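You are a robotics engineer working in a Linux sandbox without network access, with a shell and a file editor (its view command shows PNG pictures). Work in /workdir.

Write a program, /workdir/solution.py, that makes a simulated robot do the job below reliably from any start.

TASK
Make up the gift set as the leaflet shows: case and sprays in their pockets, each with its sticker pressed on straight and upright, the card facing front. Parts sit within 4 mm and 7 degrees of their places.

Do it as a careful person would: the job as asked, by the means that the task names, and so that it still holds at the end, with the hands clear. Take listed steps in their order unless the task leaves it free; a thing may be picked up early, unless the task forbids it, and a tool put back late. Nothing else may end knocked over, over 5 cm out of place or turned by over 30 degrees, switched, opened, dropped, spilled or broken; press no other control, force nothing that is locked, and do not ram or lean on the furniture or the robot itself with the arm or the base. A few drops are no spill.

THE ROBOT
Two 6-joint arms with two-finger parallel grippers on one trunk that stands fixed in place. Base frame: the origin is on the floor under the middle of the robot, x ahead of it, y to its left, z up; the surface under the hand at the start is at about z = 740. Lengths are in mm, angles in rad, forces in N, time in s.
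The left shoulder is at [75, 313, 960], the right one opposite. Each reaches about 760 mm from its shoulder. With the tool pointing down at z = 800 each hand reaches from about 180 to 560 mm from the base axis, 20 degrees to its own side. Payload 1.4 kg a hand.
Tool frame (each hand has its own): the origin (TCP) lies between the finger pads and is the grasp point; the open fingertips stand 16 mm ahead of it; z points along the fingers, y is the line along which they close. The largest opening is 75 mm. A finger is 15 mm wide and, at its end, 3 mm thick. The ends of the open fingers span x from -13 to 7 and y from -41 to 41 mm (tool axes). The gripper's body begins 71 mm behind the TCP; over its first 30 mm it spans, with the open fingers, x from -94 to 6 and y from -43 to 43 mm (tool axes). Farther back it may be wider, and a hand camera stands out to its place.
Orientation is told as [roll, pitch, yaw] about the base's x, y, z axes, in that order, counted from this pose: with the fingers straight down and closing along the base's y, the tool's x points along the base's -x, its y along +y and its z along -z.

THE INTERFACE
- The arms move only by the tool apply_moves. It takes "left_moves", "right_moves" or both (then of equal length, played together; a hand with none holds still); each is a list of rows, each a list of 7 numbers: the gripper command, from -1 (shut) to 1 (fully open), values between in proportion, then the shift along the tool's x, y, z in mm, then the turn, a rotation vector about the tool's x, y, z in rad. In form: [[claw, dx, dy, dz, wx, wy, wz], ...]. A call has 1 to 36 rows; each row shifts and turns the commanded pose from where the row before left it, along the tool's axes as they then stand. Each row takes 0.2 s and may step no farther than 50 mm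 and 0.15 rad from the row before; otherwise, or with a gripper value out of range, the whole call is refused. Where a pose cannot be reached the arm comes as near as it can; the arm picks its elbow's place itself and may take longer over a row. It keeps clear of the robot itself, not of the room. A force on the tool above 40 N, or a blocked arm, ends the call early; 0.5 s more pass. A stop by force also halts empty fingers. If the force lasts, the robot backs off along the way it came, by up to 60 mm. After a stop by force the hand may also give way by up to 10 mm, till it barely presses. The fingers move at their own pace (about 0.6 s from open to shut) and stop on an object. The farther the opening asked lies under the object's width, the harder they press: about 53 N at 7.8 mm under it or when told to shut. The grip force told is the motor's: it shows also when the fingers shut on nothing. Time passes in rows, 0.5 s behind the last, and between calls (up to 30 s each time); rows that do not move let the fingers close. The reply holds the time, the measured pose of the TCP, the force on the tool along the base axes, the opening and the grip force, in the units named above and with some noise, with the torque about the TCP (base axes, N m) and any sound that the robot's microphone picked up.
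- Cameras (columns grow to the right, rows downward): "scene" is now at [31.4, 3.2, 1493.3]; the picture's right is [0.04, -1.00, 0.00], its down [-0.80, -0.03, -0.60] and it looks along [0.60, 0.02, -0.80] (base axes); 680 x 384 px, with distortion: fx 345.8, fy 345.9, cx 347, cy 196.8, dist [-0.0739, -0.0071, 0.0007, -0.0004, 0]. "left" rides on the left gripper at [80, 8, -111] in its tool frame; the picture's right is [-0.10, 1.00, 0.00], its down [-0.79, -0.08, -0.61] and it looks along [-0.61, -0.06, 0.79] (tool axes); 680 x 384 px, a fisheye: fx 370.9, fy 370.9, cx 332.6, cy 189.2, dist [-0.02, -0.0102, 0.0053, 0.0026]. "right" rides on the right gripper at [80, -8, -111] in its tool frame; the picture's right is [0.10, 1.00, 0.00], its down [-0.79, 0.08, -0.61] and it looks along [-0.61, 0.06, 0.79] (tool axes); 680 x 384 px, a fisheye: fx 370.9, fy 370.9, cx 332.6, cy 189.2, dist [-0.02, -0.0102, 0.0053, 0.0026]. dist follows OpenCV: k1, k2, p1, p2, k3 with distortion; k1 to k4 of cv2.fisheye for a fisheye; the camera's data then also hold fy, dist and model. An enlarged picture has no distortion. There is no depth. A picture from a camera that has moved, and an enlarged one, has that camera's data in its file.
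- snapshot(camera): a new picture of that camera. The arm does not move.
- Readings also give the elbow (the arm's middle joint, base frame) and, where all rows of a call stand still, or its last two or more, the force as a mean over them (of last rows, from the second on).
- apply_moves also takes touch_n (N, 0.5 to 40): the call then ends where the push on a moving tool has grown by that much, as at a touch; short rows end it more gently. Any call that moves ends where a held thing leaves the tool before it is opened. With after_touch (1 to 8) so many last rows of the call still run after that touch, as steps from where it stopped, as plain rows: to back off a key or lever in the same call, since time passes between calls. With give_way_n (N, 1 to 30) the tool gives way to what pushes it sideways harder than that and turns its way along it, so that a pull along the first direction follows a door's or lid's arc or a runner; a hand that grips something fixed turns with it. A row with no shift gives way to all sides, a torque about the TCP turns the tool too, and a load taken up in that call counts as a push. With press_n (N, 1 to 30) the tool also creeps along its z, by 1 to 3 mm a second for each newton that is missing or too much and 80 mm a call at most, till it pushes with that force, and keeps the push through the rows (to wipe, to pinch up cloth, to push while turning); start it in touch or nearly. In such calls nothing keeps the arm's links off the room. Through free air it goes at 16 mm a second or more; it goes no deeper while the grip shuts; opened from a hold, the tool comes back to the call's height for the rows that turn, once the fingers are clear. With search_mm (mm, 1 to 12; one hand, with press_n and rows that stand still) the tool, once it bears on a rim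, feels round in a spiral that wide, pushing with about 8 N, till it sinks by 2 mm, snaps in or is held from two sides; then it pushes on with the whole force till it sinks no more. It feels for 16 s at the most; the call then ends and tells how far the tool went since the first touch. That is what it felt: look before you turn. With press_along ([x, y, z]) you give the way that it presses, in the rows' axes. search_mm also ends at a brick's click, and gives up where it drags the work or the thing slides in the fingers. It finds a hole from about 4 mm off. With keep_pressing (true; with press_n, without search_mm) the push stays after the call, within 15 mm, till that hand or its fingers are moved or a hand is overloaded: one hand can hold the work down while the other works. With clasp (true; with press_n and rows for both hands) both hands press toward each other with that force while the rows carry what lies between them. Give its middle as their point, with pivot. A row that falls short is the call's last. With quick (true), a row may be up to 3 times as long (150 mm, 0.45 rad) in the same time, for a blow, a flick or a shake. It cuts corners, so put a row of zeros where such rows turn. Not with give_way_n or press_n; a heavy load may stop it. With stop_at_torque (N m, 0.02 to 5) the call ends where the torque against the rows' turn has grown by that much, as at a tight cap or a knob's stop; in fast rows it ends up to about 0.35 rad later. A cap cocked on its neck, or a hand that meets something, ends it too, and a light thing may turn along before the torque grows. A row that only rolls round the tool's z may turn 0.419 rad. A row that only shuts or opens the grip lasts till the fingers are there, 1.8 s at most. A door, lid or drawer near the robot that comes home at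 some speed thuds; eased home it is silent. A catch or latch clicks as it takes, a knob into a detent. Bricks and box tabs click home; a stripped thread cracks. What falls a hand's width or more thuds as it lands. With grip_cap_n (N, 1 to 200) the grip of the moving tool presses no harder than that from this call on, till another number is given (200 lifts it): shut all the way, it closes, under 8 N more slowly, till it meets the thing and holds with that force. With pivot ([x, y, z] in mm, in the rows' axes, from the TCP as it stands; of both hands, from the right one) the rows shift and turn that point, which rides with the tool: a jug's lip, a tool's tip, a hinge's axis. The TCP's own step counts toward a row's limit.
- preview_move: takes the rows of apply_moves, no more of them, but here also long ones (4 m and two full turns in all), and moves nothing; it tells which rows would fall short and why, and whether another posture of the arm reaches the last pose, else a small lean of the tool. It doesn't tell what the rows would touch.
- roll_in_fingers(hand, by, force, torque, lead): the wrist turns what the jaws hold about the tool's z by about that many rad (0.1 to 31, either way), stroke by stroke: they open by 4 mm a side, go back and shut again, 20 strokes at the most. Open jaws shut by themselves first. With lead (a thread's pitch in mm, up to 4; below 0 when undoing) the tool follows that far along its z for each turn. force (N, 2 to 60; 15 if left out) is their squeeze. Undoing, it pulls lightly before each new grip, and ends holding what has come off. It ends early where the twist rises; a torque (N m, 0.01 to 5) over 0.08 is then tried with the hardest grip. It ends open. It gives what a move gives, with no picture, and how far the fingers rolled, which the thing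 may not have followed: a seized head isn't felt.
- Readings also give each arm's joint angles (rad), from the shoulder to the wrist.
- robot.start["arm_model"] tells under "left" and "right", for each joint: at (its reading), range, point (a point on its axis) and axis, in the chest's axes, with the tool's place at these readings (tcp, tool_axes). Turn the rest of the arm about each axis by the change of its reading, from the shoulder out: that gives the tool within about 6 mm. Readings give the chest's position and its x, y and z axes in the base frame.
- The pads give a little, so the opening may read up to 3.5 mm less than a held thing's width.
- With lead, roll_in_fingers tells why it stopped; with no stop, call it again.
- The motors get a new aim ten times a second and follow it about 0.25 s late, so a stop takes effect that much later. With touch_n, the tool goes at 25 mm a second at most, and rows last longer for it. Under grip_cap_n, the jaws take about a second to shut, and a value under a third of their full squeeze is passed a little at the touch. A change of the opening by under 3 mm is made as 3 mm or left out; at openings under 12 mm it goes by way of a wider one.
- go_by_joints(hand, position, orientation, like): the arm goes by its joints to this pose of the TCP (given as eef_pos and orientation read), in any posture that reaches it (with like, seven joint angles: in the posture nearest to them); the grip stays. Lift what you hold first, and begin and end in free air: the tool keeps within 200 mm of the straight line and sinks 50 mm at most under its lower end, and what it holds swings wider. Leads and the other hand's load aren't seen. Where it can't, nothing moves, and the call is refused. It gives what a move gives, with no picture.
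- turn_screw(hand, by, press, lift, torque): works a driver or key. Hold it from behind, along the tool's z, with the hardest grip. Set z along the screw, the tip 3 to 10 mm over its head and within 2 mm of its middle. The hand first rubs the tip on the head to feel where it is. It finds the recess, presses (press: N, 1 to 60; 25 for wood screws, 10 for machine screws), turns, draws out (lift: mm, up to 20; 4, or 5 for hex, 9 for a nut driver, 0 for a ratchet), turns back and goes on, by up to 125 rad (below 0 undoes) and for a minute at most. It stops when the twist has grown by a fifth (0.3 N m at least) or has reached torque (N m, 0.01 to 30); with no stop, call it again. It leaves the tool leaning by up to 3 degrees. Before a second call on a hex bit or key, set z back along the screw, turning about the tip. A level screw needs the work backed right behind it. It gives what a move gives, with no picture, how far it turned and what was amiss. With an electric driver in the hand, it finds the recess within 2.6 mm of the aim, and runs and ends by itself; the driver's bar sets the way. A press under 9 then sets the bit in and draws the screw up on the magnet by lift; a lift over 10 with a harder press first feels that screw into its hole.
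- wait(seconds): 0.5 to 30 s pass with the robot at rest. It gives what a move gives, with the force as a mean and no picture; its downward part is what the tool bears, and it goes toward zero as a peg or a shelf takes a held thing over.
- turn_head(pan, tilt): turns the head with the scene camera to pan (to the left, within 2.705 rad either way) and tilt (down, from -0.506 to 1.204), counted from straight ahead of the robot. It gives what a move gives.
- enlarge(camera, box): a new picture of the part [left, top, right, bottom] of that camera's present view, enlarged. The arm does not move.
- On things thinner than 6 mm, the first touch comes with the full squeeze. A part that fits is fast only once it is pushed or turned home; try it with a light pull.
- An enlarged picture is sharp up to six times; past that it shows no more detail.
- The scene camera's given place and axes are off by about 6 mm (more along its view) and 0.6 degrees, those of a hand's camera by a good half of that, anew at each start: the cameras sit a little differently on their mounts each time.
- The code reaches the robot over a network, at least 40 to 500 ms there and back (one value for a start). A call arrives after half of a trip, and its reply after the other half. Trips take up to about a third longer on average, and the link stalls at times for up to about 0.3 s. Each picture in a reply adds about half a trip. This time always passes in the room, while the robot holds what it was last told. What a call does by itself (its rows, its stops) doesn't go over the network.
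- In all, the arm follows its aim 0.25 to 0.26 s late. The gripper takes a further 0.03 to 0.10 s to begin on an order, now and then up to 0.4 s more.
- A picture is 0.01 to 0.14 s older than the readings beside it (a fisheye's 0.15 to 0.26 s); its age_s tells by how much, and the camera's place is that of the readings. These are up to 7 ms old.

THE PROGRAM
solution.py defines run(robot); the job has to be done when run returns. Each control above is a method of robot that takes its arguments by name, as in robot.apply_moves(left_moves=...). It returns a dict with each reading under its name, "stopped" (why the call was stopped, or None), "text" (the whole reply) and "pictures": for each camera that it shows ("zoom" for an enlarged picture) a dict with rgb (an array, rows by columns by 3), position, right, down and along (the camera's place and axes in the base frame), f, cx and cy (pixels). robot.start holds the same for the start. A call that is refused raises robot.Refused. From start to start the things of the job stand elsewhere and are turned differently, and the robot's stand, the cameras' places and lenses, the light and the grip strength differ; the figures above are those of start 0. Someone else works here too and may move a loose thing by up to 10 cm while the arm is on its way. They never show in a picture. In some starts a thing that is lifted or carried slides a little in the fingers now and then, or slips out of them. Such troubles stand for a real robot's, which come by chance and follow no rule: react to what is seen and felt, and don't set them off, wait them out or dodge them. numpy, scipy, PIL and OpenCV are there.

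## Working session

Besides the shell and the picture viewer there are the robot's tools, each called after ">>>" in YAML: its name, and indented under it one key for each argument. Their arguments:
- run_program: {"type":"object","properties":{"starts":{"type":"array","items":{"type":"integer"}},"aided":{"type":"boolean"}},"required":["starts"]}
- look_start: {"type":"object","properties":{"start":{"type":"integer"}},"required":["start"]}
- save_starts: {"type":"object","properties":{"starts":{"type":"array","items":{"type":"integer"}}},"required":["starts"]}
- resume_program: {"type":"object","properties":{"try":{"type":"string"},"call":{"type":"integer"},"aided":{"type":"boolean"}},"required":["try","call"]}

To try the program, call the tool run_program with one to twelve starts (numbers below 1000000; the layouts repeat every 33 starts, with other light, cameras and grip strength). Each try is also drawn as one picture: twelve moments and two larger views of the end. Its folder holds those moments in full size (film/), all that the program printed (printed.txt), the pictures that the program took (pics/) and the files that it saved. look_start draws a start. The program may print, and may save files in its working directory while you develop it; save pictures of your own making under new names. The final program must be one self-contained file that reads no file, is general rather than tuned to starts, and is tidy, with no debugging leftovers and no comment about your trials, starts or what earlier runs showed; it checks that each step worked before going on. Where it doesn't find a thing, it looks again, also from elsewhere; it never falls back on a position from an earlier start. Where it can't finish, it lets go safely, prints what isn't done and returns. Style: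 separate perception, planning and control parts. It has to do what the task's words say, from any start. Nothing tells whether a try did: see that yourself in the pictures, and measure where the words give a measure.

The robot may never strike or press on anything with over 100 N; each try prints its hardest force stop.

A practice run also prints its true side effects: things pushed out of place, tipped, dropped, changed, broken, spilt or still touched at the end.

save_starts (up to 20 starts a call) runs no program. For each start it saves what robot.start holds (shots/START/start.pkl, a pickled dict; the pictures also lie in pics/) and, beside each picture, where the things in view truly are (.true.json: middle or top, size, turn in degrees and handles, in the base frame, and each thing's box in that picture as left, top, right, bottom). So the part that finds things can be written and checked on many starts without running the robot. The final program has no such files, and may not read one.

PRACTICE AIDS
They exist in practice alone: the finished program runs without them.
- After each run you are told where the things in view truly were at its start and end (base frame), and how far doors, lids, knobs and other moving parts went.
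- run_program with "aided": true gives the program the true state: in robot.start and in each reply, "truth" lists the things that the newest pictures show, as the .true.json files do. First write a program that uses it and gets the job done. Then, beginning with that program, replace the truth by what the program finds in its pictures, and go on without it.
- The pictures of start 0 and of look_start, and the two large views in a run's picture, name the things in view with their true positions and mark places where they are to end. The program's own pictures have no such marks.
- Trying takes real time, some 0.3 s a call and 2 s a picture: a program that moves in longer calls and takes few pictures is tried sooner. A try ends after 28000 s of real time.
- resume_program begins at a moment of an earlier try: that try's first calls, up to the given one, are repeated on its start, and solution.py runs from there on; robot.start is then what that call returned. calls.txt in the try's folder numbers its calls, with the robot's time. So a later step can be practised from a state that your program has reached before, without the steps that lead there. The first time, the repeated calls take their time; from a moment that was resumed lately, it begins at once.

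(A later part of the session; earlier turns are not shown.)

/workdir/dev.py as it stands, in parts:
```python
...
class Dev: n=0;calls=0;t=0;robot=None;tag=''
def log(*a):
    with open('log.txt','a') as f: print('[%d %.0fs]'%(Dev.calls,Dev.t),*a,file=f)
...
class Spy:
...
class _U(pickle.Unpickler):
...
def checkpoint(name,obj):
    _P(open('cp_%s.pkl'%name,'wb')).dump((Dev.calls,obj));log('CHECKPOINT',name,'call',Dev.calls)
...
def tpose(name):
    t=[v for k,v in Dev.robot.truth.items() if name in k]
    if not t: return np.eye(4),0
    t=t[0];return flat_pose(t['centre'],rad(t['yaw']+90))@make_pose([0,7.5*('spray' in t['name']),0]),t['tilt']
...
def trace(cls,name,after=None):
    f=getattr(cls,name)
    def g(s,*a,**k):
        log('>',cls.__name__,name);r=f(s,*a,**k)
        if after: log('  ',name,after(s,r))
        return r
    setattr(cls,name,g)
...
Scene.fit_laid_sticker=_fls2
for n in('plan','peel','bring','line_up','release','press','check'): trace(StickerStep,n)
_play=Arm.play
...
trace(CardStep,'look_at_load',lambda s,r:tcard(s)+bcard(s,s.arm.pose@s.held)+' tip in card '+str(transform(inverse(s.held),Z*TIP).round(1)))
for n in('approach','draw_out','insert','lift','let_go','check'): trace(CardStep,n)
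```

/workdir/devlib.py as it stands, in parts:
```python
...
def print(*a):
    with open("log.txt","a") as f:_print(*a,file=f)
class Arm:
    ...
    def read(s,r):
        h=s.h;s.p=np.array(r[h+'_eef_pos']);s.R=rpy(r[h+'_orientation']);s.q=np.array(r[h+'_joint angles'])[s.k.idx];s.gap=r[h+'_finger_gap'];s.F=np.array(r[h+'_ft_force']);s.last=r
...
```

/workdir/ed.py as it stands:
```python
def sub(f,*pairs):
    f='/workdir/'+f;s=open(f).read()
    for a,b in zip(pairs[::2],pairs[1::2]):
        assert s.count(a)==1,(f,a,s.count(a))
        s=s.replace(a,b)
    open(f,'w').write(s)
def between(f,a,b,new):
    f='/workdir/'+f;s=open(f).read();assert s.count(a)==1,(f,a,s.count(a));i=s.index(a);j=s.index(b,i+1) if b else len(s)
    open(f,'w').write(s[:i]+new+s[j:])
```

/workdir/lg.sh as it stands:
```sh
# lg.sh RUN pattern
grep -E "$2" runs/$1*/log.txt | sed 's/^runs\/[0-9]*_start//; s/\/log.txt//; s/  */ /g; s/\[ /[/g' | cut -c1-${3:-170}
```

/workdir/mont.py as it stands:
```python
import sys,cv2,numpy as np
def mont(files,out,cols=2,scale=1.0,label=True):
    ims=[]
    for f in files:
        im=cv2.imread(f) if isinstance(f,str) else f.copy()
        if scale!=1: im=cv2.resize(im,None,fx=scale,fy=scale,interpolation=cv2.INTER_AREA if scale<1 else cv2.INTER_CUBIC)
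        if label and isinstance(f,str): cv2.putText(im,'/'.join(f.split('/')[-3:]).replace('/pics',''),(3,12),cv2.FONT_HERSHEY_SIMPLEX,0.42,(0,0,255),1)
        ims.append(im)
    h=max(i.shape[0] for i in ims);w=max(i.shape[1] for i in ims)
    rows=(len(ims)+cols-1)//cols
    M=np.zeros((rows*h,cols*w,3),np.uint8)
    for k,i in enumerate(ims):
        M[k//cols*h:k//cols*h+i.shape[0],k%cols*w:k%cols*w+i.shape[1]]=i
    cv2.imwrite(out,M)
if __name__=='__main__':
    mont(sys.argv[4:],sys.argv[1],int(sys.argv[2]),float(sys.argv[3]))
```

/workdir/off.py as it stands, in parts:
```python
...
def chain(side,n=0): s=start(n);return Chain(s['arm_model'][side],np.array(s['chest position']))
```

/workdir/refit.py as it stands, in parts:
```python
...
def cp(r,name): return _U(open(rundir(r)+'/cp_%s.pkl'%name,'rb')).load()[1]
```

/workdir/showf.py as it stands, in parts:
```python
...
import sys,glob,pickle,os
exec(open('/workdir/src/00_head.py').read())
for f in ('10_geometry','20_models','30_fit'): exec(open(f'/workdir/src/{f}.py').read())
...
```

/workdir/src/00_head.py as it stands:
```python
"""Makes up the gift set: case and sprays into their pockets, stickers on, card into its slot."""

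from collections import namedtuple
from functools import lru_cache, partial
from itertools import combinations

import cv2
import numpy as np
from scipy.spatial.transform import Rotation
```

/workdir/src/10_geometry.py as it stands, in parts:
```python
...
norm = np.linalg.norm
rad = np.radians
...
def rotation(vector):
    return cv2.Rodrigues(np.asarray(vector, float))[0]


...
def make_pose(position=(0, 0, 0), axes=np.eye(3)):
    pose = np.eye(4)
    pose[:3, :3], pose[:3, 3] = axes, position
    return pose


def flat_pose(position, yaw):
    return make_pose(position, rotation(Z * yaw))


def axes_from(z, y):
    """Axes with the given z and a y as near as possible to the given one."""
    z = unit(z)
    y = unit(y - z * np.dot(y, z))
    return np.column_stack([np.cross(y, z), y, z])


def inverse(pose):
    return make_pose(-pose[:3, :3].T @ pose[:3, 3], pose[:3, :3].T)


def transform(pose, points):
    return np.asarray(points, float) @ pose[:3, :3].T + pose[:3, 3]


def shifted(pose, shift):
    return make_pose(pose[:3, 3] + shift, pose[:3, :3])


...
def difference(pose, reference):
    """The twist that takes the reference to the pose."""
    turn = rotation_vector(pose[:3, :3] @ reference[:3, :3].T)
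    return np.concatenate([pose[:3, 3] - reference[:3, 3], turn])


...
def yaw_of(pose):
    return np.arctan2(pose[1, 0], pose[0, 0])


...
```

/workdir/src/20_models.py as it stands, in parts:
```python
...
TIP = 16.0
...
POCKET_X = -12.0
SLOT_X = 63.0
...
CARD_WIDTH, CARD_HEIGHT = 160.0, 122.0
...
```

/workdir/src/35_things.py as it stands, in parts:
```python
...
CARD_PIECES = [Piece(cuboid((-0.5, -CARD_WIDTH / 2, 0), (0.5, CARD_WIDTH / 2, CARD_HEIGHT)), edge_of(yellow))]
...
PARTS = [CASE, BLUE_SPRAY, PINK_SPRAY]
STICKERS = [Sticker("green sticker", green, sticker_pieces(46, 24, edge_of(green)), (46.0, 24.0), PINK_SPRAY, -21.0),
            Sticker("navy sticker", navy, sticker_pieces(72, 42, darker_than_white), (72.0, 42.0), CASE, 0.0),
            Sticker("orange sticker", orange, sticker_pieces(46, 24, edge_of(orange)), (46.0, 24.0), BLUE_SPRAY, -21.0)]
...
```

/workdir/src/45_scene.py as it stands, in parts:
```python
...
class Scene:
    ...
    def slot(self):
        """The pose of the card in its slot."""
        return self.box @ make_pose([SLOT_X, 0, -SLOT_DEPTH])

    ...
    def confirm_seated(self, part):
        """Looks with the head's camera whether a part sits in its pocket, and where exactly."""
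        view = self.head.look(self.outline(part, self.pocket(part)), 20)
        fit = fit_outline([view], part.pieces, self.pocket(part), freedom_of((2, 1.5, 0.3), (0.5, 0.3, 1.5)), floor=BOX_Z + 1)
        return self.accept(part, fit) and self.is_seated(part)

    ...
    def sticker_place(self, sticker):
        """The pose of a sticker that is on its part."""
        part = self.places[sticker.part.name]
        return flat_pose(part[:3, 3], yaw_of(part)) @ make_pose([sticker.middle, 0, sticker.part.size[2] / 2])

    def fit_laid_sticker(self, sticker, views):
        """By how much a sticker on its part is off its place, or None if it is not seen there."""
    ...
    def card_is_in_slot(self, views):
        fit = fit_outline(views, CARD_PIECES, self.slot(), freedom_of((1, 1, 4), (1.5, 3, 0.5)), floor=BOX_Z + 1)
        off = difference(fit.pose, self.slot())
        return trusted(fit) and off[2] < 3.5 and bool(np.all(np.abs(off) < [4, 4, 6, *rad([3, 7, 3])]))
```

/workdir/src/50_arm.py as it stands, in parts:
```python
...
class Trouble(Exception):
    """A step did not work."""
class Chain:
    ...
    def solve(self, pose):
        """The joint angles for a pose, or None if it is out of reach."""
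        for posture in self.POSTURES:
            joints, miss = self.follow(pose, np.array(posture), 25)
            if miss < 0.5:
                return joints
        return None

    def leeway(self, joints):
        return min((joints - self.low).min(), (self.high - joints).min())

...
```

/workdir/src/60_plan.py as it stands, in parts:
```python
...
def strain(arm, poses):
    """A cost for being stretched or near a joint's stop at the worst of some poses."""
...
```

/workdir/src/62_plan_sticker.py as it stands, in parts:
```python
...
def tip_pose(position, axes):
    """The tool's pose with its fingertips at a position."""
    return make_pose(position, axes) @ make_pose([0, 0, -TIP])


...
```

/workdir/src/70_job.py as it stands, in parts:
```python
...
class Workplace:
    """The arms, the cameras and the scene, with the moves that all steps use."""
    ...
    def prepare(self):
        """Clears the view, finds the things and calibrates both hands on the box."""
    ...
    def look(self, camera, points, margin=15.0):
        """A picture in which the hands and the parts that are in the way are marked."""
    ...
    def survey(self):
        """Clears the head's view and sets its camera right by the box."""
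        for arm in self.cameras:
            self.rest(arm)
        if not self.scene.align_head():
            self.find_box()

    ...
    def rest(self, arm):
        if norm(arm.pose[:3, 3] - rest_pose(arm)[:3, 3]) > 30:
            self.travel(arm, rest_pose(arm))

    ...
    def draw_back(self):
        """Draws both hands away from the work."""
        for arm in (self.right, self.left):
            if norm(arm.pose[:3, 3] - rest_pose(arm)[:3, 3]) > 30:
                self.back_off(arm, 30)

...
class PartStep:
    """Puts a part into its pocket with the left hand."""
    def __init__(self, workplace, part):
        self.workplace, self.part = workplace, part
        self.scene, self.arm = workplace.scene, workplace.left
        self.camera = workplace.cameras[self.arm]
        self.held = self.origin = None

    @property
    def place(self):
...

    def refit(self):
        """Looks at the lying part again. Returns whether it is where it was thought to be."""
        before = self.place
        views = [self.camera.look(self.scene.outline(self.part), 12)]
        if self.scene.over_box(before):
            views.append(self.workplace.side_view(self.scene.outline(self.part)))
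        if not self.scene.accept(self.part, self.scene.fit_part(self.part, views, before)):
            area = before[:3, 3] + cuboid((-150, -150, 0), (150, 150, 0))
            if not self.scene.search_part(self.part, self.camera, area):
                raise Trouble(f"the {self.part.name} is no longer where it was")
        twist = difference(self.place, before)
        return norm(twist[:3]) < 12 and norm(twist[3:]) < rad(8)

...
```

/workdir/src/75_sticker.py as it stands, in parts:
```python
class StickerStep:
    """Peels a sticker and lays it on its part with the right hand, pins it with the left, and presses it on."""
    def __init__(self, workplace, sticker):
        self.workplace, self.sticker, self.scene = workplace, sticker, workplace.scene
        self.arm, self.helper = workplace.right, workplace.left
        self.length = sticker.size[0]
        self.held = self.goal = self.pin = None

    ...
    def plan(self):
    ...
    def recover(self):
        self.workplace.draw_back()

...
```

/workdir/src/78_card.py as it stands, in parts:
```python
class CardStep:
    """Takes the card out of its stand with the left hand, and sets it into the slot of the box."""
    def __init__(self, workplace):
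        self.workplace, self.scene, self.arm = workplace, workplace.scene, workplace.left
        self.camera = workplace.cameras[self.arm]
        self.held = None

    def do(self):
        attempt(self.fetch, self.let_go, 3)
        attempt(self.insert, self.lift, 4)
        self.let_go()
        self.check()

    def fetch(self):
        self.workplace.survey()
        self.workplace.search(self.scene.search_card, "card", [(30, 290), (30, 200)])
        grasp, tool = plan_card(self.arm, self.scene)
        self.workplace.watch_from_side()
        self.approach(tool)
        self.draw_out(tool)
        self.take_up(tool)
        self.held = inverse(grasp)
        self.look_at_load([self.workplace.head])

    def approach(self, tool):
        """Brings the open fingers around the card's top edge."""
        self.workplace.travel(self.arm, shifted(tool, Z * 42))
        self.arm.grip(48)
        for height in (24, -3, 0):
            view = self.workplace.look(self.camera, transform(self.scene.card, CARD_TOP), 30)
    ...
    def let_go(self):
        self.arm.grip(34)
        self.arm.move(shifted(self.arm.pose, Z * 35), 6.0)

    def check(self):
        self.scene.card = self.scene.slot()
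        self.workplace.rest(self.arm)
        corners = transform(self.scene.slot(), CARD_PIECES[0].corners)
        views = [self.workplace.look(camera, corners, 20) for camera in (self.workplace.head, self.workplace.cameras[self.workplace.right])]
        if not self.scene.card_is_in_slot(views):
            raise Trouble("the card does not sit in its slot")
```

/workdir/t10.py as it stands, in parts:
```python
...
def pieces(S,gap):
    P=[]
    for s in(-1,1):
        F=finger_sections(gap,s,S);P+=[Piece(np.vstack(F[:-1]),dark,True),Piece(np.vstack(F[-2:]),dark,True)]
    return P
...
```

```bash
cd /workdir; cat > src/90_run.py <<'E'


# ---------------------------------------------------------------------------
# The job
# ---------------------------------------------------------------------------

def carry_out(step):
    """Does a step. If that fails, says why and frees the hands."""
    try:
        step.do()
    except Trouble as trouble:
        print(f"Gave up on '{step.aim}': {trouble}.")
        with suppress(Trouble):
            step.give_up()


def run(robot):
    workplace = Workplace(robot)
    steps = [*(PartStep(workplace, part) for part in PARTS),
             *(StickerStep(workplace, sticker) for sticker in STICKERS),
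             CardStep(workplace)]
    try:
        workplace.prepare()
        for step in steps:
            carry_out(step)
        workplace.survey()
        steps = [step for step in steps if not step.is_done()]
    except Trouble as trouble:
        print(f"Stopped: {trouble}.")
    for step in steps:
        print(f"Not done: {step.aim}.")
    if not steps:
        print("The gift set is made up.")
E
python3 - <<'E'
from ed import *
sub('src/00_head.py','from functools','from contextlib import suppress\nfrom functools')
sub('src/70_job.py','''        self.held = self.origin = None

    @property''','''        self.aim = f"the {part.name} in its pocket"
        self.held = self.origin = None

    @property''',
'''    def refit(self):''','''    def is_done(self):
        return self.scene.confirm_seated(self.part)

    def give_up(self):
        if self.held is not None:
            self.recover()

    def refit(self):''')
sub('src/75_sticker.py','''        self.length = sticker.size[0]
''','''        self.aim = f"the {sticker.name} on the {sticker.part.name}"
        self.length = sticker.size[0]
''','''        self.check()

''','''        self.workplace.survey()
        if not self.is_done():
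            raise Trouble(f"the {self.sticker.name} is not straight on the {self.sticker.part.name}")

    def is_done(self):
        if not self.scene.confirm_seated(self.sticker.part):
            return False
        corners = transform(self.scene.sticker_place(self.sticker), self.sticker.pieces[0].corners)
        off = self.scene.fit_laid_sticker(self.sticker, [self.workplace.head.look(corners, 20)])
        return off is not None and norm(off[:2]) < 4 and abs(off[5]) < rad(7)

    def give_up(self):
        self.workplace.draw_back()

''')
between('src/75_sticker.py','\n    def check(self):',None,'')
sub('src/78_card.py','''        self.held = None

    def do''','''        self.aim = "the card in its slot"
        self.held = None

    def do''','''        self.check()

''','''        self.scene.card = self.scene.slot()
        self.workplace.rest(self.arm)
        if not self.is_done():
            raise Trouble("the card does not sit in its slot")

    def is_done(self):
        corners = transform(self.scene.slot(), CARD_PIECES[0].corners)
        return self.scene.card_is_in_slot([self.workplace.head.look(corners, 20)])

    def give_up(self):
        self.let_go()

''')
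between('src/78_card.py','\n    def check(self):',None,'')
sub('dev.py',"'release','press','check')","'release','press')","'let_go','check'): trace(CardStep","'let_go'): trace(CardStep")
E
cat > exp.py <<'E'
def final_truth():
    T=Dev.robot.truth
    if not T: return
    B=shifted(tpose('gift box')[0],[0,0,12]);out=[]
    for p,k in zip(PARTS,('mask case','blue pocket','pink pocket')):
        P,tilt=tpose(k);P=inverse(B)@P;out.append('%s %s y%.0f t%s'%(k[:4],(P[:3,3]-[POCKET_X,p.pocket,p.size[2]/2-p.depth]).round(0),np.degrees(yaw_of(P)),tilt))
        s=[s for s in STICKERS if s.part is p][0];S,tilt=tpose(s.name);S=inverse(B)@S
        out.append('%s %s y%.0f t%s'%(s.name[:3],(S[:3,3]-[POCKET_X+s.middle,p.pocket,p.size[2]-p.depth]).round(0),np.degrees(yaw_of(S)),tilt))
    C,tilt=tpose('card');C=inverse(B)@C;out.append('card %s y%.0f t%s'%((C[:3,3]-[SLOT_X,0,42]).round(0),np.degrees(yaw_of(C)),tilt))
    log('FINAL',' | '.join(out).replace('.',''))
_co=carry_out
def carry_out(step):
    checkpoint(step.aim.split()[1]+('_st' if 'sticker' in step.aim else ''),step.workplace);_co(step)
_run=run
def run(robot):
    _run(Spy(robot));final_truth()
E
sh build.sh
```

```text
(no output)
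```

>>> run_program:
  starts: [3,6,14,9]
  aided: true

```text
start 3: the program ran to its end; ended at 746 s after 436 calls; force stops 0; side effects: none; picture: runs/053_start3/film.png
truly, at the start (base frame, mm): yellow mask case middle [490.0, 192.0, 759.0], turned -88.0 degrees; pink pocket spray middle [499.0, 347.0, 765.0], turned -95.0 degrees; blue pocket spray middle [496.0, 269.0, 765.0], turned -86.0 degrees; navy sticker middle [556.0, -260.0, 814.0], turned -90.0 degrees; green sticker middle [543.0, -320.0, 814.0], turned -90.0 degrees; orange sticker middle [543.0, -200.0, 814.0], turned -90.0 degrees; yellow greeting card middle [628.0, 290.0, 811.0], turned -90.0 degrees; sticker peel block middle [572.0, -260.0, 781.0], turned -90.0 degrees; gift box middle [500.0, 5.0, 760.0], turned -90.0 degrees; gift set board middle [545.0, 5.0, 753.0], turned -90.0 degrees
truly, at the end (base frame, mm): yellow mask case middle [488.0, 4.0, 774.0], turned -90.0 degrees; pink pocket spray middle [490.0, 79.0, 777.0], turned -90.0 degrees; blue pocket spray middle [488.0, -86.0, 777.0], turned -90.0 degrees; navy sticker middle [486.0, 5.0, 785.0], turned -91.0 degrees; green sticker middle [468.0, 86.0, 794.0], turned -89.0 degrees; orange sticker middle [467.0, -79.0, 794.0], turned -90.0 degrees; yellow greeting card middle [564.0, 5.0, 814.0], turned -90.0 degrees; pen pot middle [-15.0, 630.0, 799.0], turned 180.0 degrees; sticker peel block middle [571.0, -260.0, 781.0], turned -90.0 degrees
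The gift set is made up.

start 6: the program ran to its end; ended at 701 s after 402 calls; force stops 0; side effects: none; picture: runs/053_start6/film.png
truly, at the start (base frame, mm): yellow mask case middle [490.0, 142.0, 759.0], turned -88.0 degrees; pink pocket spray middle [499.0, 297.0, 765.0], turned -95.0 degrees; blue pocket spray middle [496.0, 219.0, 765.0], turned -86.0 degrees; navy sticker middle [556.0, -310.0, 814.0], turned -90.0 degrees; green sticker middle [543.0, -370.0, 814.0], turned -90.0 degrees; orange sticker middle [543.0, -250.0, 814.0], turned -90.0 degrees; yellow greeting card middle [627.0, 240.0, 811.0], turned -90.0 degrees; gift box middle [500.0, -45.0, 760.0], turned -90.0 degrees; sticker peel block middle [572.0, -310.0, 781.0], turned -90.0 degrees; gift set board middle [545.0, -45.0, 753.0], turned -90.0 degrees
truly, at the end (base frame, mm): yellow mask case middle [489.0, -47.0, 774.0], turned -90.0 degrees; pink pocket spray middle [489.0, 29.0, 777.0], turned -90.0 degrees; blue pocket spray middle [490.0, -136.0, 777.0], turned -91.0 degrees; navy sticker middle [488.0, -46.0, 785.0], turned -90.0 degrees; green sticker middle [468.0, 38.0, 794.0], turned -90.0 degrees; orange sticker middle [469.0, -127.0, 794.0], turned -91.0 degrees; yellow greeting card middle [627.0, 240.0, 811.0], turned -90.0 degrees; sticker peel block middle [572.0, -310.0, 781.0], turned -90.0 degrees
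Gave up on 'the card in its slot': the card is out of reach.
Not done: the card in its slot.

start 14: the program ran to its end; ended at 741 s after 402 calls; force stops 0; side effects: none; picture: runs/053_start14/film.png
truly, at the start (base frame, mm): yellow mask case middle [490.0, 242.0, 759.0], turned -88.0 degrees; pink pocket spray middle [514.0, 420.0, 765.0], turned 20.0 degrees; blue pocket spray middle [496.0, 319.0, 765.0], turned -86.0 degrees; navy sticker middle [556.0, -210.0, 814.0], turned -90.0 degrees; green sticker middle [543.0, -270.0, 814.0], turned -90.0 degrees; orange sticker middle [543.0, -150.0, 814.0], turned -90.0 degrees; yellow greeting card middle [628.0, 340.0, 811.0], turned -90.0 degrees; pen pot middle [-15.0, 680.0, 799.0], turned 180.0 degrees; sticker peel block middle [572.0, -210.0, 781.0], turned -90.0 degrees
truly, at the end (base frame, mm): yellow mask case middle [488.0, 56.0, 774.0], turned -90.0 degrees; pink pocket spray middle [487.0, 131.0, 777.0], turned -90.0 degrees; blue pocket spray middle [488.0, -35.0, 777.0], turned -90.0 degrees; navy sticker middle [488.0, 57.0, 785.0], turned -90.0 degrees; green sticker middle [466.0, 137.0, 794.0], turned -89.0 degrees; orange sticker middle [467.0, -28.0, 794.0], turned -90.0 degrees; yellow greeting card middle [628.0, 309.0, 767.0], turned -52.0 degrees; pen pot middle [-15.0, 680.0, 799.0], turned 180.0 degrees; sticker peel block middle [572.0, -210.0, 781.0], turned -90.0 degrees
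Gave up on 'the card in its slot': the card was not found.
Not done: the card in its slot.

start 9: the program ran to its end; ended at 740 s after 422 calls; force stops 0; side effects: none; picture: runs/053_start9/film.png
truly, at the start (base frame, mm): yellow mask case middle [490.0, 192.0, 759.0], turned -88.0 degrees; pink pocket spray middle [499.0, 347.0, 765.0], turned -95.0 degrees; blue pocket spray middle [496.0, 269.0, 765.0], turned -86.0 degrees; navy sticker middle [556.0, -260.0, 814.0], turned -90.0 degrees; green sticker middle [543.0, -320.0, 814.0], turned -90.0 degrees; orange sticker middle [543.0, -200.0, 814.0], turned -90.0 degrees; yellow greeting card middle [628.0, 290.0, 811.0], turned -90.0 degrees; pen pot middle [-15.0, 630.0, 799.0], turned 180.0 degrees; sticker peel block middle [572.0, -260.0, 781.0], turned -90.0 degrees
truly, at the end (base frame, mm): yellow mask case middle [490.0, 5.0, 774.0], turned -90.0 degrees; pink pocket spray middle [490.0, 80.0, 777.0], turned -90.0 degrees; blue pocket spray middle [488.0, -85.0, 777.0], turned -90.0 degrees; navy sticker middle [489.0, 6.0, 785.0], turned -90.0 degrees; green sticker middle [468.0, 86.0, 794.0], turned -89.0 degrees; orange sticker middle [467.0, -78.0, 794.0], turned -90.0 degrees; yellow greeting card middle [635.0, 302.0, 767.0], turned -74.0 degrees; pen pot middle [-15.0, 630.0, 799.0], turned 180.0 degrees; sticker peel block middle [571.0, -260.0, 781.0], turned -90.0 degrees
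Gave up on 'the card in its slot': the card was not found.
Not done: the card in its slot.
```

```bash
cd /workdir
sh lg.sh 053 'CHECKPOINT card|TROUBLE|STOPPED|FINAL|SHORT' 250; for s in 14 9; do grep -A400 'CHECKPOINT card' runs/053_start$s/log.txt | grep -E 'fit [0-9]+ ' | cut -c1-110 | tail -12; done
```

```text
14:[337 646s] CHECKPOINT card call 337
14:[363 690s] STOPPED apply_moves stopped in row 1 (left hand): the held thing left the tool; the commanded pose is now the measured one
14:[363 690s] TROUBLE the left arm was stopped: stopped in row 1 (left hand): the held thing left the tool; the commanded pose is now the measured one
14:[364 691s] STOPPED apply_moves stopped in row 1 (left hand): the held thing left the tool; the commanded pose is now the measured one
14:[364 691s] TROUBLE the left arm was stopped: stopped in row 1 (left hand): the held thing left the tool; the commanded pose is now the measured one
14:[377 712s] TROUBLE the card was not found
14:[388 728s] TROUBLE the card was not found
14:[402 737s] FINAL mask [-1 1 0] y0 t0 | nav [-1 2 0] y0 t0 | blue [-1 -0 0] y0 t0 | ora [-1 -1 0] y0 t0 | pink [-2 2 0] y0 t0 | gre [-2 0 0] y1 t0 | card [64 254 -47] y38 t90
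3:[345 619s] CHECKPOINT card call 345
3:[361 648s] STOPPED apply_moves stopped in row 3 (left hand): the held thing left the tool; the commanded pose is now the measured one
3:[361 648s] TROUBLE the left arm was stopped: stopped in row 3 (left hand): the held thing left the tool; the commanded pose is now the measured one
3:[395 700s] STOPPED apply_moves stopped in row 1 (left hand): the held thing left the tool; the commanded pose is now the measured one
3:[395 700s] TROUBLE the left arm was stopped: stopped in row 1 (left hand): the held thing left the tool; the commanded pose is now the measured one
3:[436 744s] FINAL mask [-1 0 0] y0 t0 | nav [-3 1 0] y-1 t0 | blue [-1 -0 0] y0 t0 | ora [-1 -1 0] y0 t0 | pink [1 0 0] y0 t0 | gre [0 0 0] y1 t0 | card [0 1 0] y0 t0
6:[373 672s] CHECKPOINT card call 373
6:[376 672s] TROUBLE the card is out of reach
6:[382 682s] TROUBLE the card is out of reach
6:[388 689s] TROUBLE the card is out of reach
6:[402 697s] FINAL mask [0 -1 0] y0 t0 | nav [-1 0 0] y0 t0 | blue [1 -1 0] y-1 t0 | ora [1 1 0] y-1 t0 | pink [0 0 0] y0 t0 | gre [0 2 0] y0 t0 | card [63 286 -3] y0 t4
9:[343 633s] CHECKPOINT card call 343
9:[376 677s] STOPPED apply_moves stopped in row 1 (left hand): the held thing left the tool; the commanded pose is now the measured one
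9:[376 677s] TROUBLE the left arm was stopped: stopped in row 1 (left hand): the held thing left the tool; the commanded pose is now the measured one
9:[382 688s] TROUBLE the card is not seen in the fingers
9:[396 710s] TROUBLE the card was not found
9:[408 727s] TROUBLE the card was not found
9:[422 736s] FINAL mask [1 1 0] y0 t0 | nav [0 2 0] y0 t0 | blue [-1 0 0] y0 t0 | ora [-1 0 0] y0 t0 | pink [1 2 0] y0 t0 | gre [0 0 0] y1 t0 | card [71 298 -47] y16 t90
[388 728s]  fit 106 fit_standing_card v [139] sup 0.15 seen 0.61 d [ 8.6 -2.1  0. ] [ 0.1 -5.4 -0.8]deg -> [65
[392 737s]  fit 107 align_head v [140] sup 0.99 seen 1.00 d [ 0. -0. -0.] [ 0. -0. -0.]deg -> [493.5  57.3 772
[393 737s]  fit 108 confirm_seated v [141] sup 1.00 seen 0.51 d [-0.8  0.5  0. ] [-0.1 -0.1 -0. ]deg -> [480.7
[394 737s]  fit 109 confirm_seated v [142] sup 0.94 seen 0.64 d [-0.6 -1.   0. ] [0.  0.3 0.1]deg -> [480.8 -2
[395 737s]  fit 110 confirm_seated v [143] sup 0.71 seen 0.64 d [-0.9  0.3 -0.1] [ 0.5 -0.3  1.2]deg -> [480.6
[396 737s]  fit 111 confirm_seated v [144] sup 0.72 seen 0.64 d [-0.8  0.3 -0.1] [ 0.6 -0.2  1.3]deg -> [480.7
[397 737s]  fit 112 fit_laid_sticker v [145] sup 1.00 seen 1.00 d [-1.   0.1  0.3] [ 0.6 -0.5 -0.4]deg -> [458
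[398 737s]  fit 113 confirm_seated v [146] sup 1.00 seen 0.51 d [-0.8  0.5  0. ] [-0.1 -0.1 -0. ]deg -> [480.7
[399 737s]  fit 114 fit_laid_sticker v [147] sup 1.00 seen 1.00 d [-0.2  1.   0.6] [ 0.1 -0.5  0.3]deg -> [480
[400 737s]  fit 115 confirm_seated v [148] sup 0.95 seen 0.64 d [-0.6 -1.   0. ] [0.  0.3 0.1]deg -> [480.8 -2
[401 737s]  fit 116 fit_laid_sticker v [149] sup 1.00 seen 1.00 d [-0.7 -0.7  0.4] [-0.1 -0.8  0.2]deg -> [459
[402 737s]  fit 117 card_is_in_slot v [150] sup 0.00 seen 0.65 d [0. 0. 0.] [0. 0. 0.]deg -> [556.5  57.2 753.
[408 727s]  fit 110 fit_standing_card v [142] sup 0.23 seen 0.54 d [-1.3 -0.4 -0. ] [ 0.  -0.6 -0.2]deg -> [48
[412 736s]  fit 111 align_head v [143] sup 0.99 seen 1.00 d [ 0.  0. -0.] [ 0. -0.  0.]deg -> [509.1   7.6 772
[413 736s]  fit 112 confirm_seated v [144] sup 0.97 seen 0.77 d [0.6 0.4 0.2] [ 0. -0.  0.]deg -> [497.6   7.9
[414 736s]  fit 113 confirm_seated v [145] sup 0.93 seen 0.65 d [-0.4 -0.5  0. ] [-0.2  0.2 -0. ]deg -> [497.1
[415 736s]  fit 114 confirm_seated v [146] sup 0.74 seen 0.64 d [ 1.1  0.6 -0. ] [ 0.6 -0.   0.9]deg -> [497.7
[416 736s]  fit 115 confirm_seated v [147] sup 0.72 seen 0.64 d [ 1.   0.6 -0. ] [ 0.6 -0.1  0.9]deg -> [497.7
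[417 736s]  fit 116 fit_laid_sticker v [148] sup 1.00 seen 1.00 d [-0.8 -0.6  0.4] [ 0.3 -0.5 -0.1]deg -> [475
[418 736s]  fit 117 confirm_seated v [149] sup 0.97 seen 0.77 d [0.6 0.4 0.2] [ 0. -0. -0.]deg -> [497.6   7.9
[419 736s]  fit 118 fit_laid_sticker v [150] sup 1.00 seen 1.00 d [-0.5  1.4  0.3] [ 0.1 -0.3  0.1]deg -> [497
[420 736s]  fit 119 confirm_seated v [151] sup 0.91 seen 0.65 d [-0.4 -0.5  0. ] [-0.2  0.2 -0. ]deg -> [497. 
[421 736s]  fit 120 fit_laid_sticker v [152] sup 1.00 seen 1.00 d [-0.7 -0.5  0.3] [-0.2 -0.3  0. ]deg -> [475
[422 736s]  fit 121 card_is_in_slot v [153] sup 0.00 seen 0.65 d [0. 0. 0.] [0. 0. 0.]deg -> [572.    7.9 753.
```

```bash
cd /workdir; cat showf.py; python3 - <<'E'
import cv2,numpy as np
ims=[cv2.imread('runs/053_start14/v%03d.png'%n) for n in (131,132,133,134,138,139)]
ims=[cv2.resize(i,(520,int(520*i.shape[0]/i.shape[1]))) for i in ims]
H=max(i.shape[0] for i in ims)
ims=[np.vstack([i,np.zeros((H-i.shape[0],520,3),np.uint8)]) for i in ims]
cv2.imwrite('pics/a.png',np.vstack([np.hstack(ims[:3]),np.hstack(ims[3:])]))
E
```

```text
# showf.py RUN cols scale [fit numbers]: draws fits of a run into pics/a.png
import sys,glob,pickle,os
exec(open('/workdir/src/00_head.py').read())
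for f in ('10_geometry','20_models','30_fit'): exec(open(f'/workdir/src/{f}.py').read())
from mont import mont
def loadview(run,n):
    d=pickle.load(open(f'{run}/v{n:03d}.pkl','rb'));d['rgb']=cv2.imread(f'{run}/v{n:03d}.png')[...,::-1]
    v=View(d,d['pose']);v.raw=np.ascontiguousarray(d['rgb'][...,::-1]);v.truth=d['truth'];v.n=n;return v
def draw(v,pieces,pose,col=(0,0,255),im=None,sp=2.):
    im=v.raw.copy() if im is None else im
    for h in v.hidden: cv2.polylines(im,[h.clip(-5e3,5e3).astype(np.int32)],True,(0,200,0),1)
    for P,N in outline_samples(v,pieces,pose,sp):
        for u in v.project(P):
            if abs(u).max()<2000: cv2.circle(im,tuple(int(x) for x in u*8),8,col,-1,cv2.LINE_AA,3)
    return im
def rundir(r): return sorted(glob.glob(f'/workdir/runs/{r}*'))[0]
def sel(s,alls):
    if not s: return alls
    o=[]
    for p in s.split(','):
        if '-' in p: a,b=p.split('-');o+=[k for k in alls if int(a)<=k<=int(b)]
        else: o.append(int(p))
    return o
if __name__=='__main__':
    run=rundir(sys.argv[1]);ims=[];arg=sys.argv[4] if len(sys.argv)>4 else ''
    if arg.startswith('v'):
        for n in sel(arg[1:],sorted(int(f[-7:-4]) for f in glob.glob(run+'/v*.png'))):
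            im=cv2.imread(f'{run}/v{n:03d}.png');cv2.putText(im,f'v{n}',(4,24),0,.8,(0,0,255),2);ims.append(im)
    else:
      for k in sel(arg,sorted(int(f[-7:-4]) for f in glob.glob(run+'/f*.pkl'))):
        d=pickle.load(open(f'{run}/f{k:03d}.pkl','rb'));P=[Piece(c,None,s) for c,_,s in d['pieces']]
        for n,pose,hid in d['views']:
            v=loadview(run,n);v.pose=pose;v.hidden=hid
            im=draw(v,P,d['pose'],(255,120,0),sp=5.);im=draw(v,P,d['fit'][0],im=im,sp=2.5)
            cv2.putText(im,f'f{k} v{n} {d["fit"][1]:.2f}',(4,24),0,.8,(0,0,255),2);ims.append(im)
    mont(ims,'/workdir/pics/a.png',int(sys.argv[2]),float(sys.argv[3]))
```

View /workdir/pics/a.png

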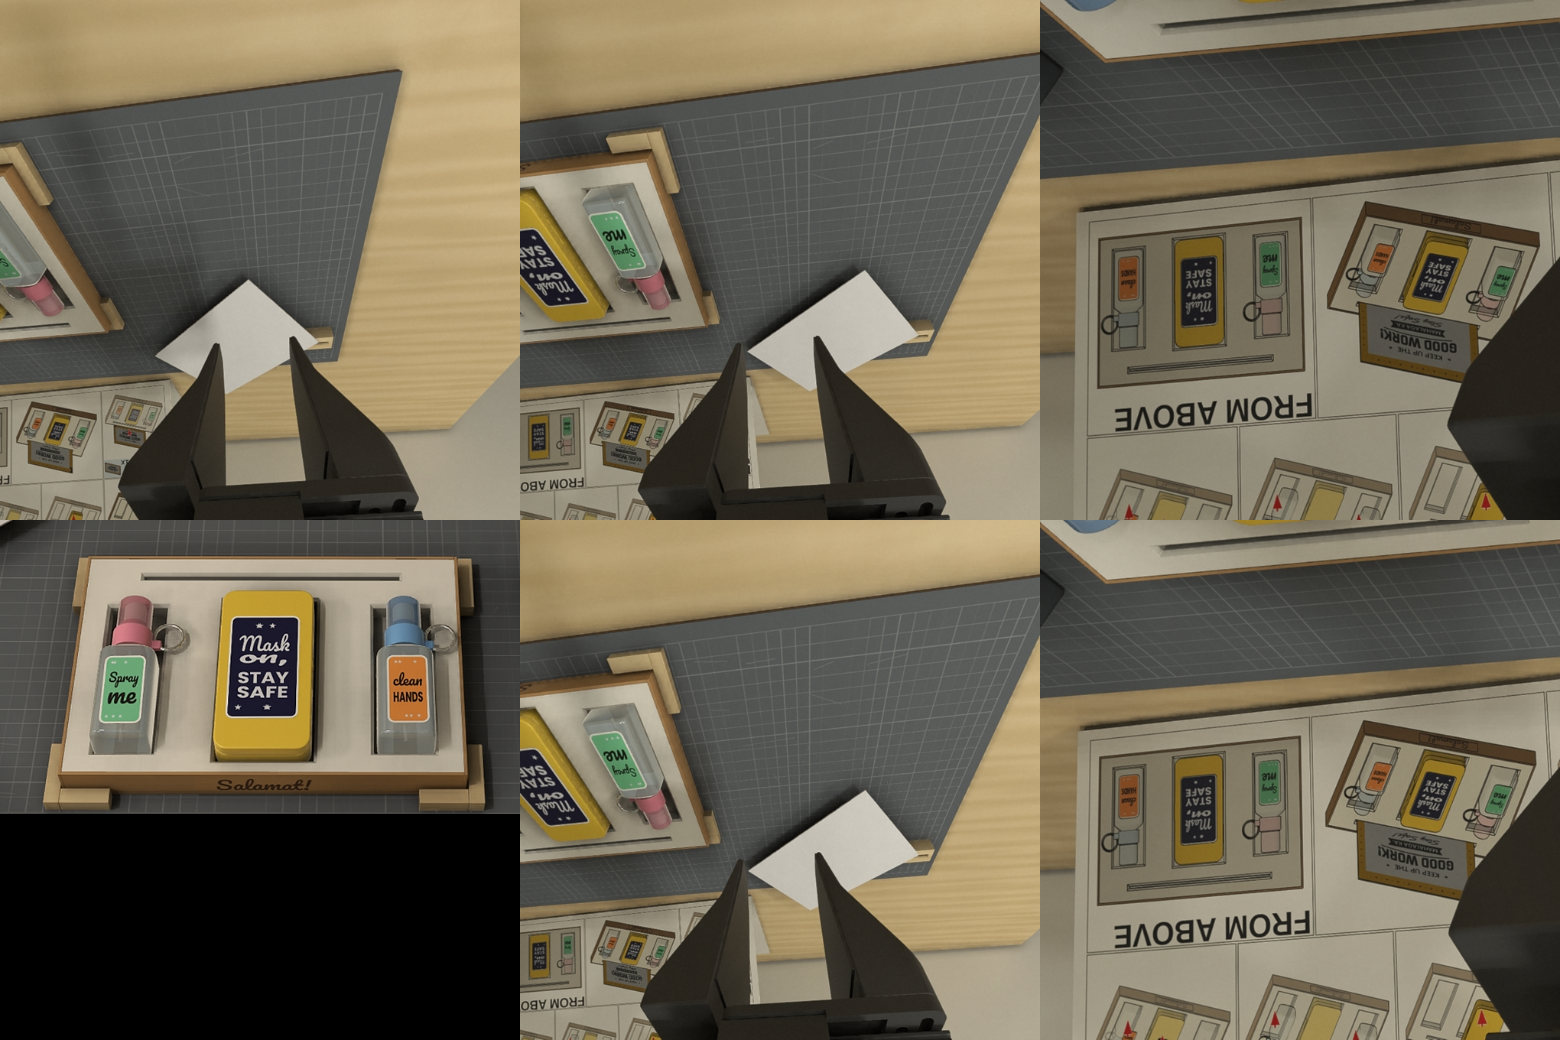

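```bash
cd /workdir; cat refit.py | head -30; cat t26.py | head -40
```

```text
# refit.py: re-runs saved fits with the present source
import sys,glob,pickle,re
import numpy as np
for f in sorted(glob.glob('/workdir/src/*.py')): exec(open(f).read())
np.set_printoptions(precision=1,suppress=True,linewidth=200)
def rundir(r): return sorted(glob.glob(f'/workdir/runs/{r}*'))[0]
def lview(run,n,pose=None,hid=None):
    d=pickle.load(open(f'{run}/v{n:03d}.pkl','rb'));d['rgb']=cv2.imread(f'{run}/v{n:03d}.png')[...,::-1]
    v=View(d,d['pose'] if pose is None else pose,d['gains']);v.raw=np.ascontiguousarray(d['rgb'][...,::-1]);v.truth=d['truth'];v.n=n;v.hidden=hid or [];return v
def lfit(run,k):
    d=pickle.load(open(f'{run}/f{k:03d}.pkl','rb'));d['V']=[lview(run,*v) for v in d['views']];return d
def fits(run,pat):
    return [int(m.group(1)) for m in (re.search(r' fit (\d+) (%s) '%pat,l) for l in open(run+'/log.txt')) if m]
def tp(v,name):
    t=[x for k,x in v.truth.items() if name in k]
    if not t: return None
    t=t[0];return flat_pose(t['centre'],rad(t['yaw']+90))@make_pose([0,7.5*('spray' in t['name']),0])
def tw(e): return '%s %s'%(e[:3].round(1),np.degrees(e[3:]).round(1))
from mont import mont
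def hitsim(v,pieces,pose,sp=2.,floor=-np.inf):
    im=v.raw.copy()
    for pc,(P,N) in zip(pieces,outline_samples(v,pieces,pose,sp)):
        s=v.shows(v.project(P))&(P[:,2]>floor)
        if not s.any(): continue
        P,N=P[s],N[s];N=N*v.grain(P);U=v.project(P);o,st=edge_candidates(v,U,N,4,pc.test,3)
        for u,n,oo,ss in zip(U,N,o,st):
            h=(ss*np.exp(-.5*oo**2)).max()
            cv2.circle(im,tuple(int(x) for x in u*8),14,(0,255,0) if h>.25 else (0,0,255) if ss.max()<.25 else (255,0,255),-1,cv2.LINE_AA,3)
    return im
class _U(pickle.Unpickler):
exec(open('/workdir/refit.py').read())
W=cp('047_start10','orange');ch=W.left.chain
def tool(p,lean,tilt,yaw,flip):
    return tip_pose(p,rotation(Z*rad(yaw))@rotation(-Y*rad(tilt))@axes_from([0,-np.sin(rad(lean)),-np.cos(rad(lean))],X*flip))
def ok(P,el=0.55):
    q=ch.solve(P);return q is not None and q[2]>el and ch.leeway(q)>0.08
for s in(-50,0,50):
  for flip in(1,-1):
    for off in(-40,0,40):
      out=[]
      for lean in(30,40,50,60,70):
        y=[a for a in range(6,46,3) if all(ok(tool([630,290+s+off,z],lean,2,a,flip)) for z in(857,880))][:1]
        t=[a for a in range(0,16,1) if all(ok(tool([563-107*np.sin(rad(a)),5+s+off,z],lean,a,0,flip)) for z in(861,890))][:1]
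        out.append('%d: yaw%s ins%s'%(lean,y,t))
      print(s,flip,off,' | '.join(out))
```

```bash
cd /workdir; cat > t27.py <<'E'
exec(open('/workdir/refit.py').read())
W=cp('047_start10','orange');ch=W.left.chain
def tool(p,lean,th,flip):
    A=axes_from([0,-np.sin(rad(lean)),-np.cos(rad(lean))],X*flip)
    ax=np.cross(A[:,2],X);ax/=norm(ax)
    return tip_pose(p,rotation(ax*rad(th))@A)
def q(P):
    j=ch.solve(P);return None if j is None or ch.leeway(j)<0.06 else j
for s in(-50,0,50):
  for flip in(1,-1):
    for off in(20,50):
      out=[]
      for lean in(20,30,40,50,60):
        y=[a for a in range(6,46,1) if all((lambda j:j is not None and j[2]>0.6)(q(tool([630+20*np.sin(rad(a)),290+s+off,z],lean,a,flip))) for z in(842,868))][:1]
        e=[q(tool([563,5+s+off,z],lean,0,flip)) for z in(845,890)]
        out.append('%d: th%s el %s'%(lean,y,'-' if any(j is None for j in e) else '%.2f'%min(j[2] for j in e)))
      print(s,flip,off,' | '.join(out))
E
python3 t27.py
```

```text
-50 1 20 20: th[17] el - | 30: th[16] el - | 40: th[16] el - | 50: th[16] el - | 60: th[16] el 0.83
-50 1 50 20: th[17] el - | 30: th[17] el - | 40: th[17] el - | 50: th[18] el 0.56 | 60: th[18] el 0.89
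-50 -1 20 20: th[16] el - | 30: th[16] el - | 40: th[17] el 0.65 | 50: th[17] el - | 60: th[18] el -
-50 -1 50 20: th[18] el - | 30: th[18] el - | 40: th[19] el 0.75 | 50: th[20] el 0.94 | 60: th[20] el -
0 1 20 20: th[17] el - | 30: th[18] el - | 40: th[18] el - | 50: th[19] el 0.64 | 60: th[20] el 0.91
0 1 50 20: th[18] el - | 30: th[19] el - | 40: th[20] el - | 50: th[21] el 0.71 | 60: th[23] el 0.92
0 -1 20 20: th[19] el - | 30: th[20] el 0.52 | 40: th[21] el 0.79 | 50: th[21] el 0.95 | 60: th[22] el 1.07
0 -1 50 20: th[21] el - | 30: th[22] el 0.64 | 40: th[23] el 0.83 | 50: th[25] el 0.96 | 60: th[25] el 1.05
50 1 20 20: th[19] el - | 30: th[20] el - | 40: th[22] el - | 50: th[23] el 0.73 | 60: th[25] el 0.92
50 1 50 20: th[21] el - | 30: th[22] el - | 40: th[24] el 0.52 | 50: th[26] el 0.75 | 60: th[28] el 0.88
50 -1 20 20: th[22] el - | 30: th[24] el 0.68 | 40: th[25] el 0.84 | 50: th[27] el 0.95 | 60: th[28] el 1.03
50 -1 50 20: th[25] el 0.50 | 30: th[27] el 0.72 | 40: th[29] el 0.84 | 50: th[30] el 0.92 | 60: th[31] el 0.97
```

```bash
cd /workdir; cp src/78_card.py old_78_card.py; cp src/64_plan_card.py old_64_plan_card.py
cat > src/64_plan_card.py <<'E'


# ---------------------------------------------------------------------------
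# Planning: how to grip the card
# ---------------------------------------------------------------------------

CARD_BITE = 28.0
CARD_CORNER = np.array([0, -CARD_WIDTH / 2, 0])
SWING_AXIS = rotation(X * rad(20)) @ Z


def card_grasp(lean, along, skew=0.0):
    """The tool's pose in the card's frame when it leans to the left and pinches the top edge.
    A skew turns it out of the card's plane, so that the wrist comes nearer to the robot."""
    tip = np.array([0, along, CARD_HEIGHT - CARD_BITE])
    middle = tip + [0, CARD_BITE * np.tan(rad(lean)) / 2 + 3, CARD_BITE / 2]
    square = tip_pose(tip - middle, axes_from(rotation(-X * rad(lean)) @ -Z, -X))
    return make_pose(middle, rotation(SWING_AXIS * rad(skew))) @ square


def drawn_card(height):
    """The card's pose in its own first frame while it is drawn out, its left end a little ahead."""
    return make_pose(CARD_CORNER + Z * height, rotation(X * rad(2))) @ make_pose(-CARD_CORNER)


def plan_card(arm, scene):
    """The grasp in which to carry the card, and the one in which to draw it out of its stand.

    The stand is too far away to hold the fingers square to the card. Fingers that are askew touch it
    at two points. These are put in line with its lower right corner: then only that corner bears on
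    the stand, on one side, and cannot wedge. Once out, the card swings into line with the fingers."""
    plans = []
    for lean in (31, 34, 37, 40, 43, 46):
        for along in (32, 37, 42):
            grasp = card_grasp(lean, along)
            tipped = scene.slot() @ make_pose(axes=rotation(-X * rad(6)))
            cost = lean / 10 - along / 30 + strain(arm, [shifted(scene.slot(), Z * 45) @ grasp, tipped @ grasp])
            for skew in range(16, 43, 2) if np.isfinite(cost) else []:
                first = card_grasp(lean, along, skew)
                tools = [scene.card @ first, scene.card @ drawn_card(35) @ first]
                plans.append((cost + skew / 4 + strain(arm, tools), grasp, first))
    cost, grasp, first = min(plans, key=lambda plan: plan[0], default=(np.inf, None, None))
    if not np.isfinite(cost):
        raise Trouble("the card is out of reach")
    return grasp, first
E
cat > t28.py <<'E'
exec(open('/workdir/refit.py').read())
import time
for r in ['053_start3','053_start6','053_start9','053_start14']:
    W=cp(r,'card');S=W.scene;S.card=flat_pose(S.card[:3,3],yaw_of(S.card));t=time.time();g,f=plan_card(W.left,S)
    d=difference(f,g);q=W.left.calibration.reach
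    print(r,'lean %.0f'%np.degrees(np.arccos(-g[2,2])),'tip',transform(g,Z*TIP),'skew %.0f'%np.degrees(norm(d[3:])),'%.1fs'%(time.time()-t))
    np.set_printoptions(precision=2)
    print('  pick',q(S.card@f),q(S.card@drawn_card(35)@f),'\n  ins',q(S.slot()@g),q(shifted(S.slot(),Z*45)@g), 'wrist x',transform(f,[-35,0,-240]))
print(W.left.chain.low,W.left.chain.high)
E
python3 t28.py
```

```text
053_start3 lean 37 tip [ 0. 42. 94.] skew 26 7.1s
  pick [-0.3   1.12  0.85  0.91  0.93  1.7 ] [-0.29  1.07  0.79  1.02  0.96  1.71] 
  ins [0.22 1.09 0.87 1.   0.95 1.82] [0.22 1.07 0.75 1.16 0.95 1.82] wrist x [-94.79 203.45 269.9 ]
053_start6 lean 46 tip [ 0. 42. 94.] skew 26 2.6s
  pick [-0.25  1.19  0.86  0.84  0.72  1.73] [-0.24  1.12  0.81  0.95  0.75  1.73] 
  ins [0.25 1.27 0.65 1.05 0.74 1.84] [0.25 1.27 0.48 1.22 0.74 1.84] wrist x [-99.45 228.89 238.8 ]
053_start9 lean 37 tip [ 0. 42. 94.] skew 26 6.0s
  pick [-0.34  1.14  0.84  0.93  0.86  1.74] [-0.32  1.08  0.78  1.03  0.9   1.74] 
  ins [0.19 1.09 0.9  1.   0.89 1.86] [0.19 1.05 0.78 1.15 0.89 1.86] wrist x [-94.79 203.45 269.9 ]
053_start14 lean 31 tip [ 0. 42. 94.] skew 28 7.4s
  pick [-0.39  1.14  0.77  0.98  0.99  1.67] [-0.37  1.09  0.69  1.09  1.03  1.67] 
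  ins [0.14 1.02 0.95 1.04 1.02 1.74] [0.14 1.   0.82 1.2  1.02 1.74] wrist x [-96.46 181.25 287.18]
[-2.58 -1.54  0.35 -1.54  0.03 -2.06] [3.02 2.06 3.05 1.54 3.11 2.06]
```

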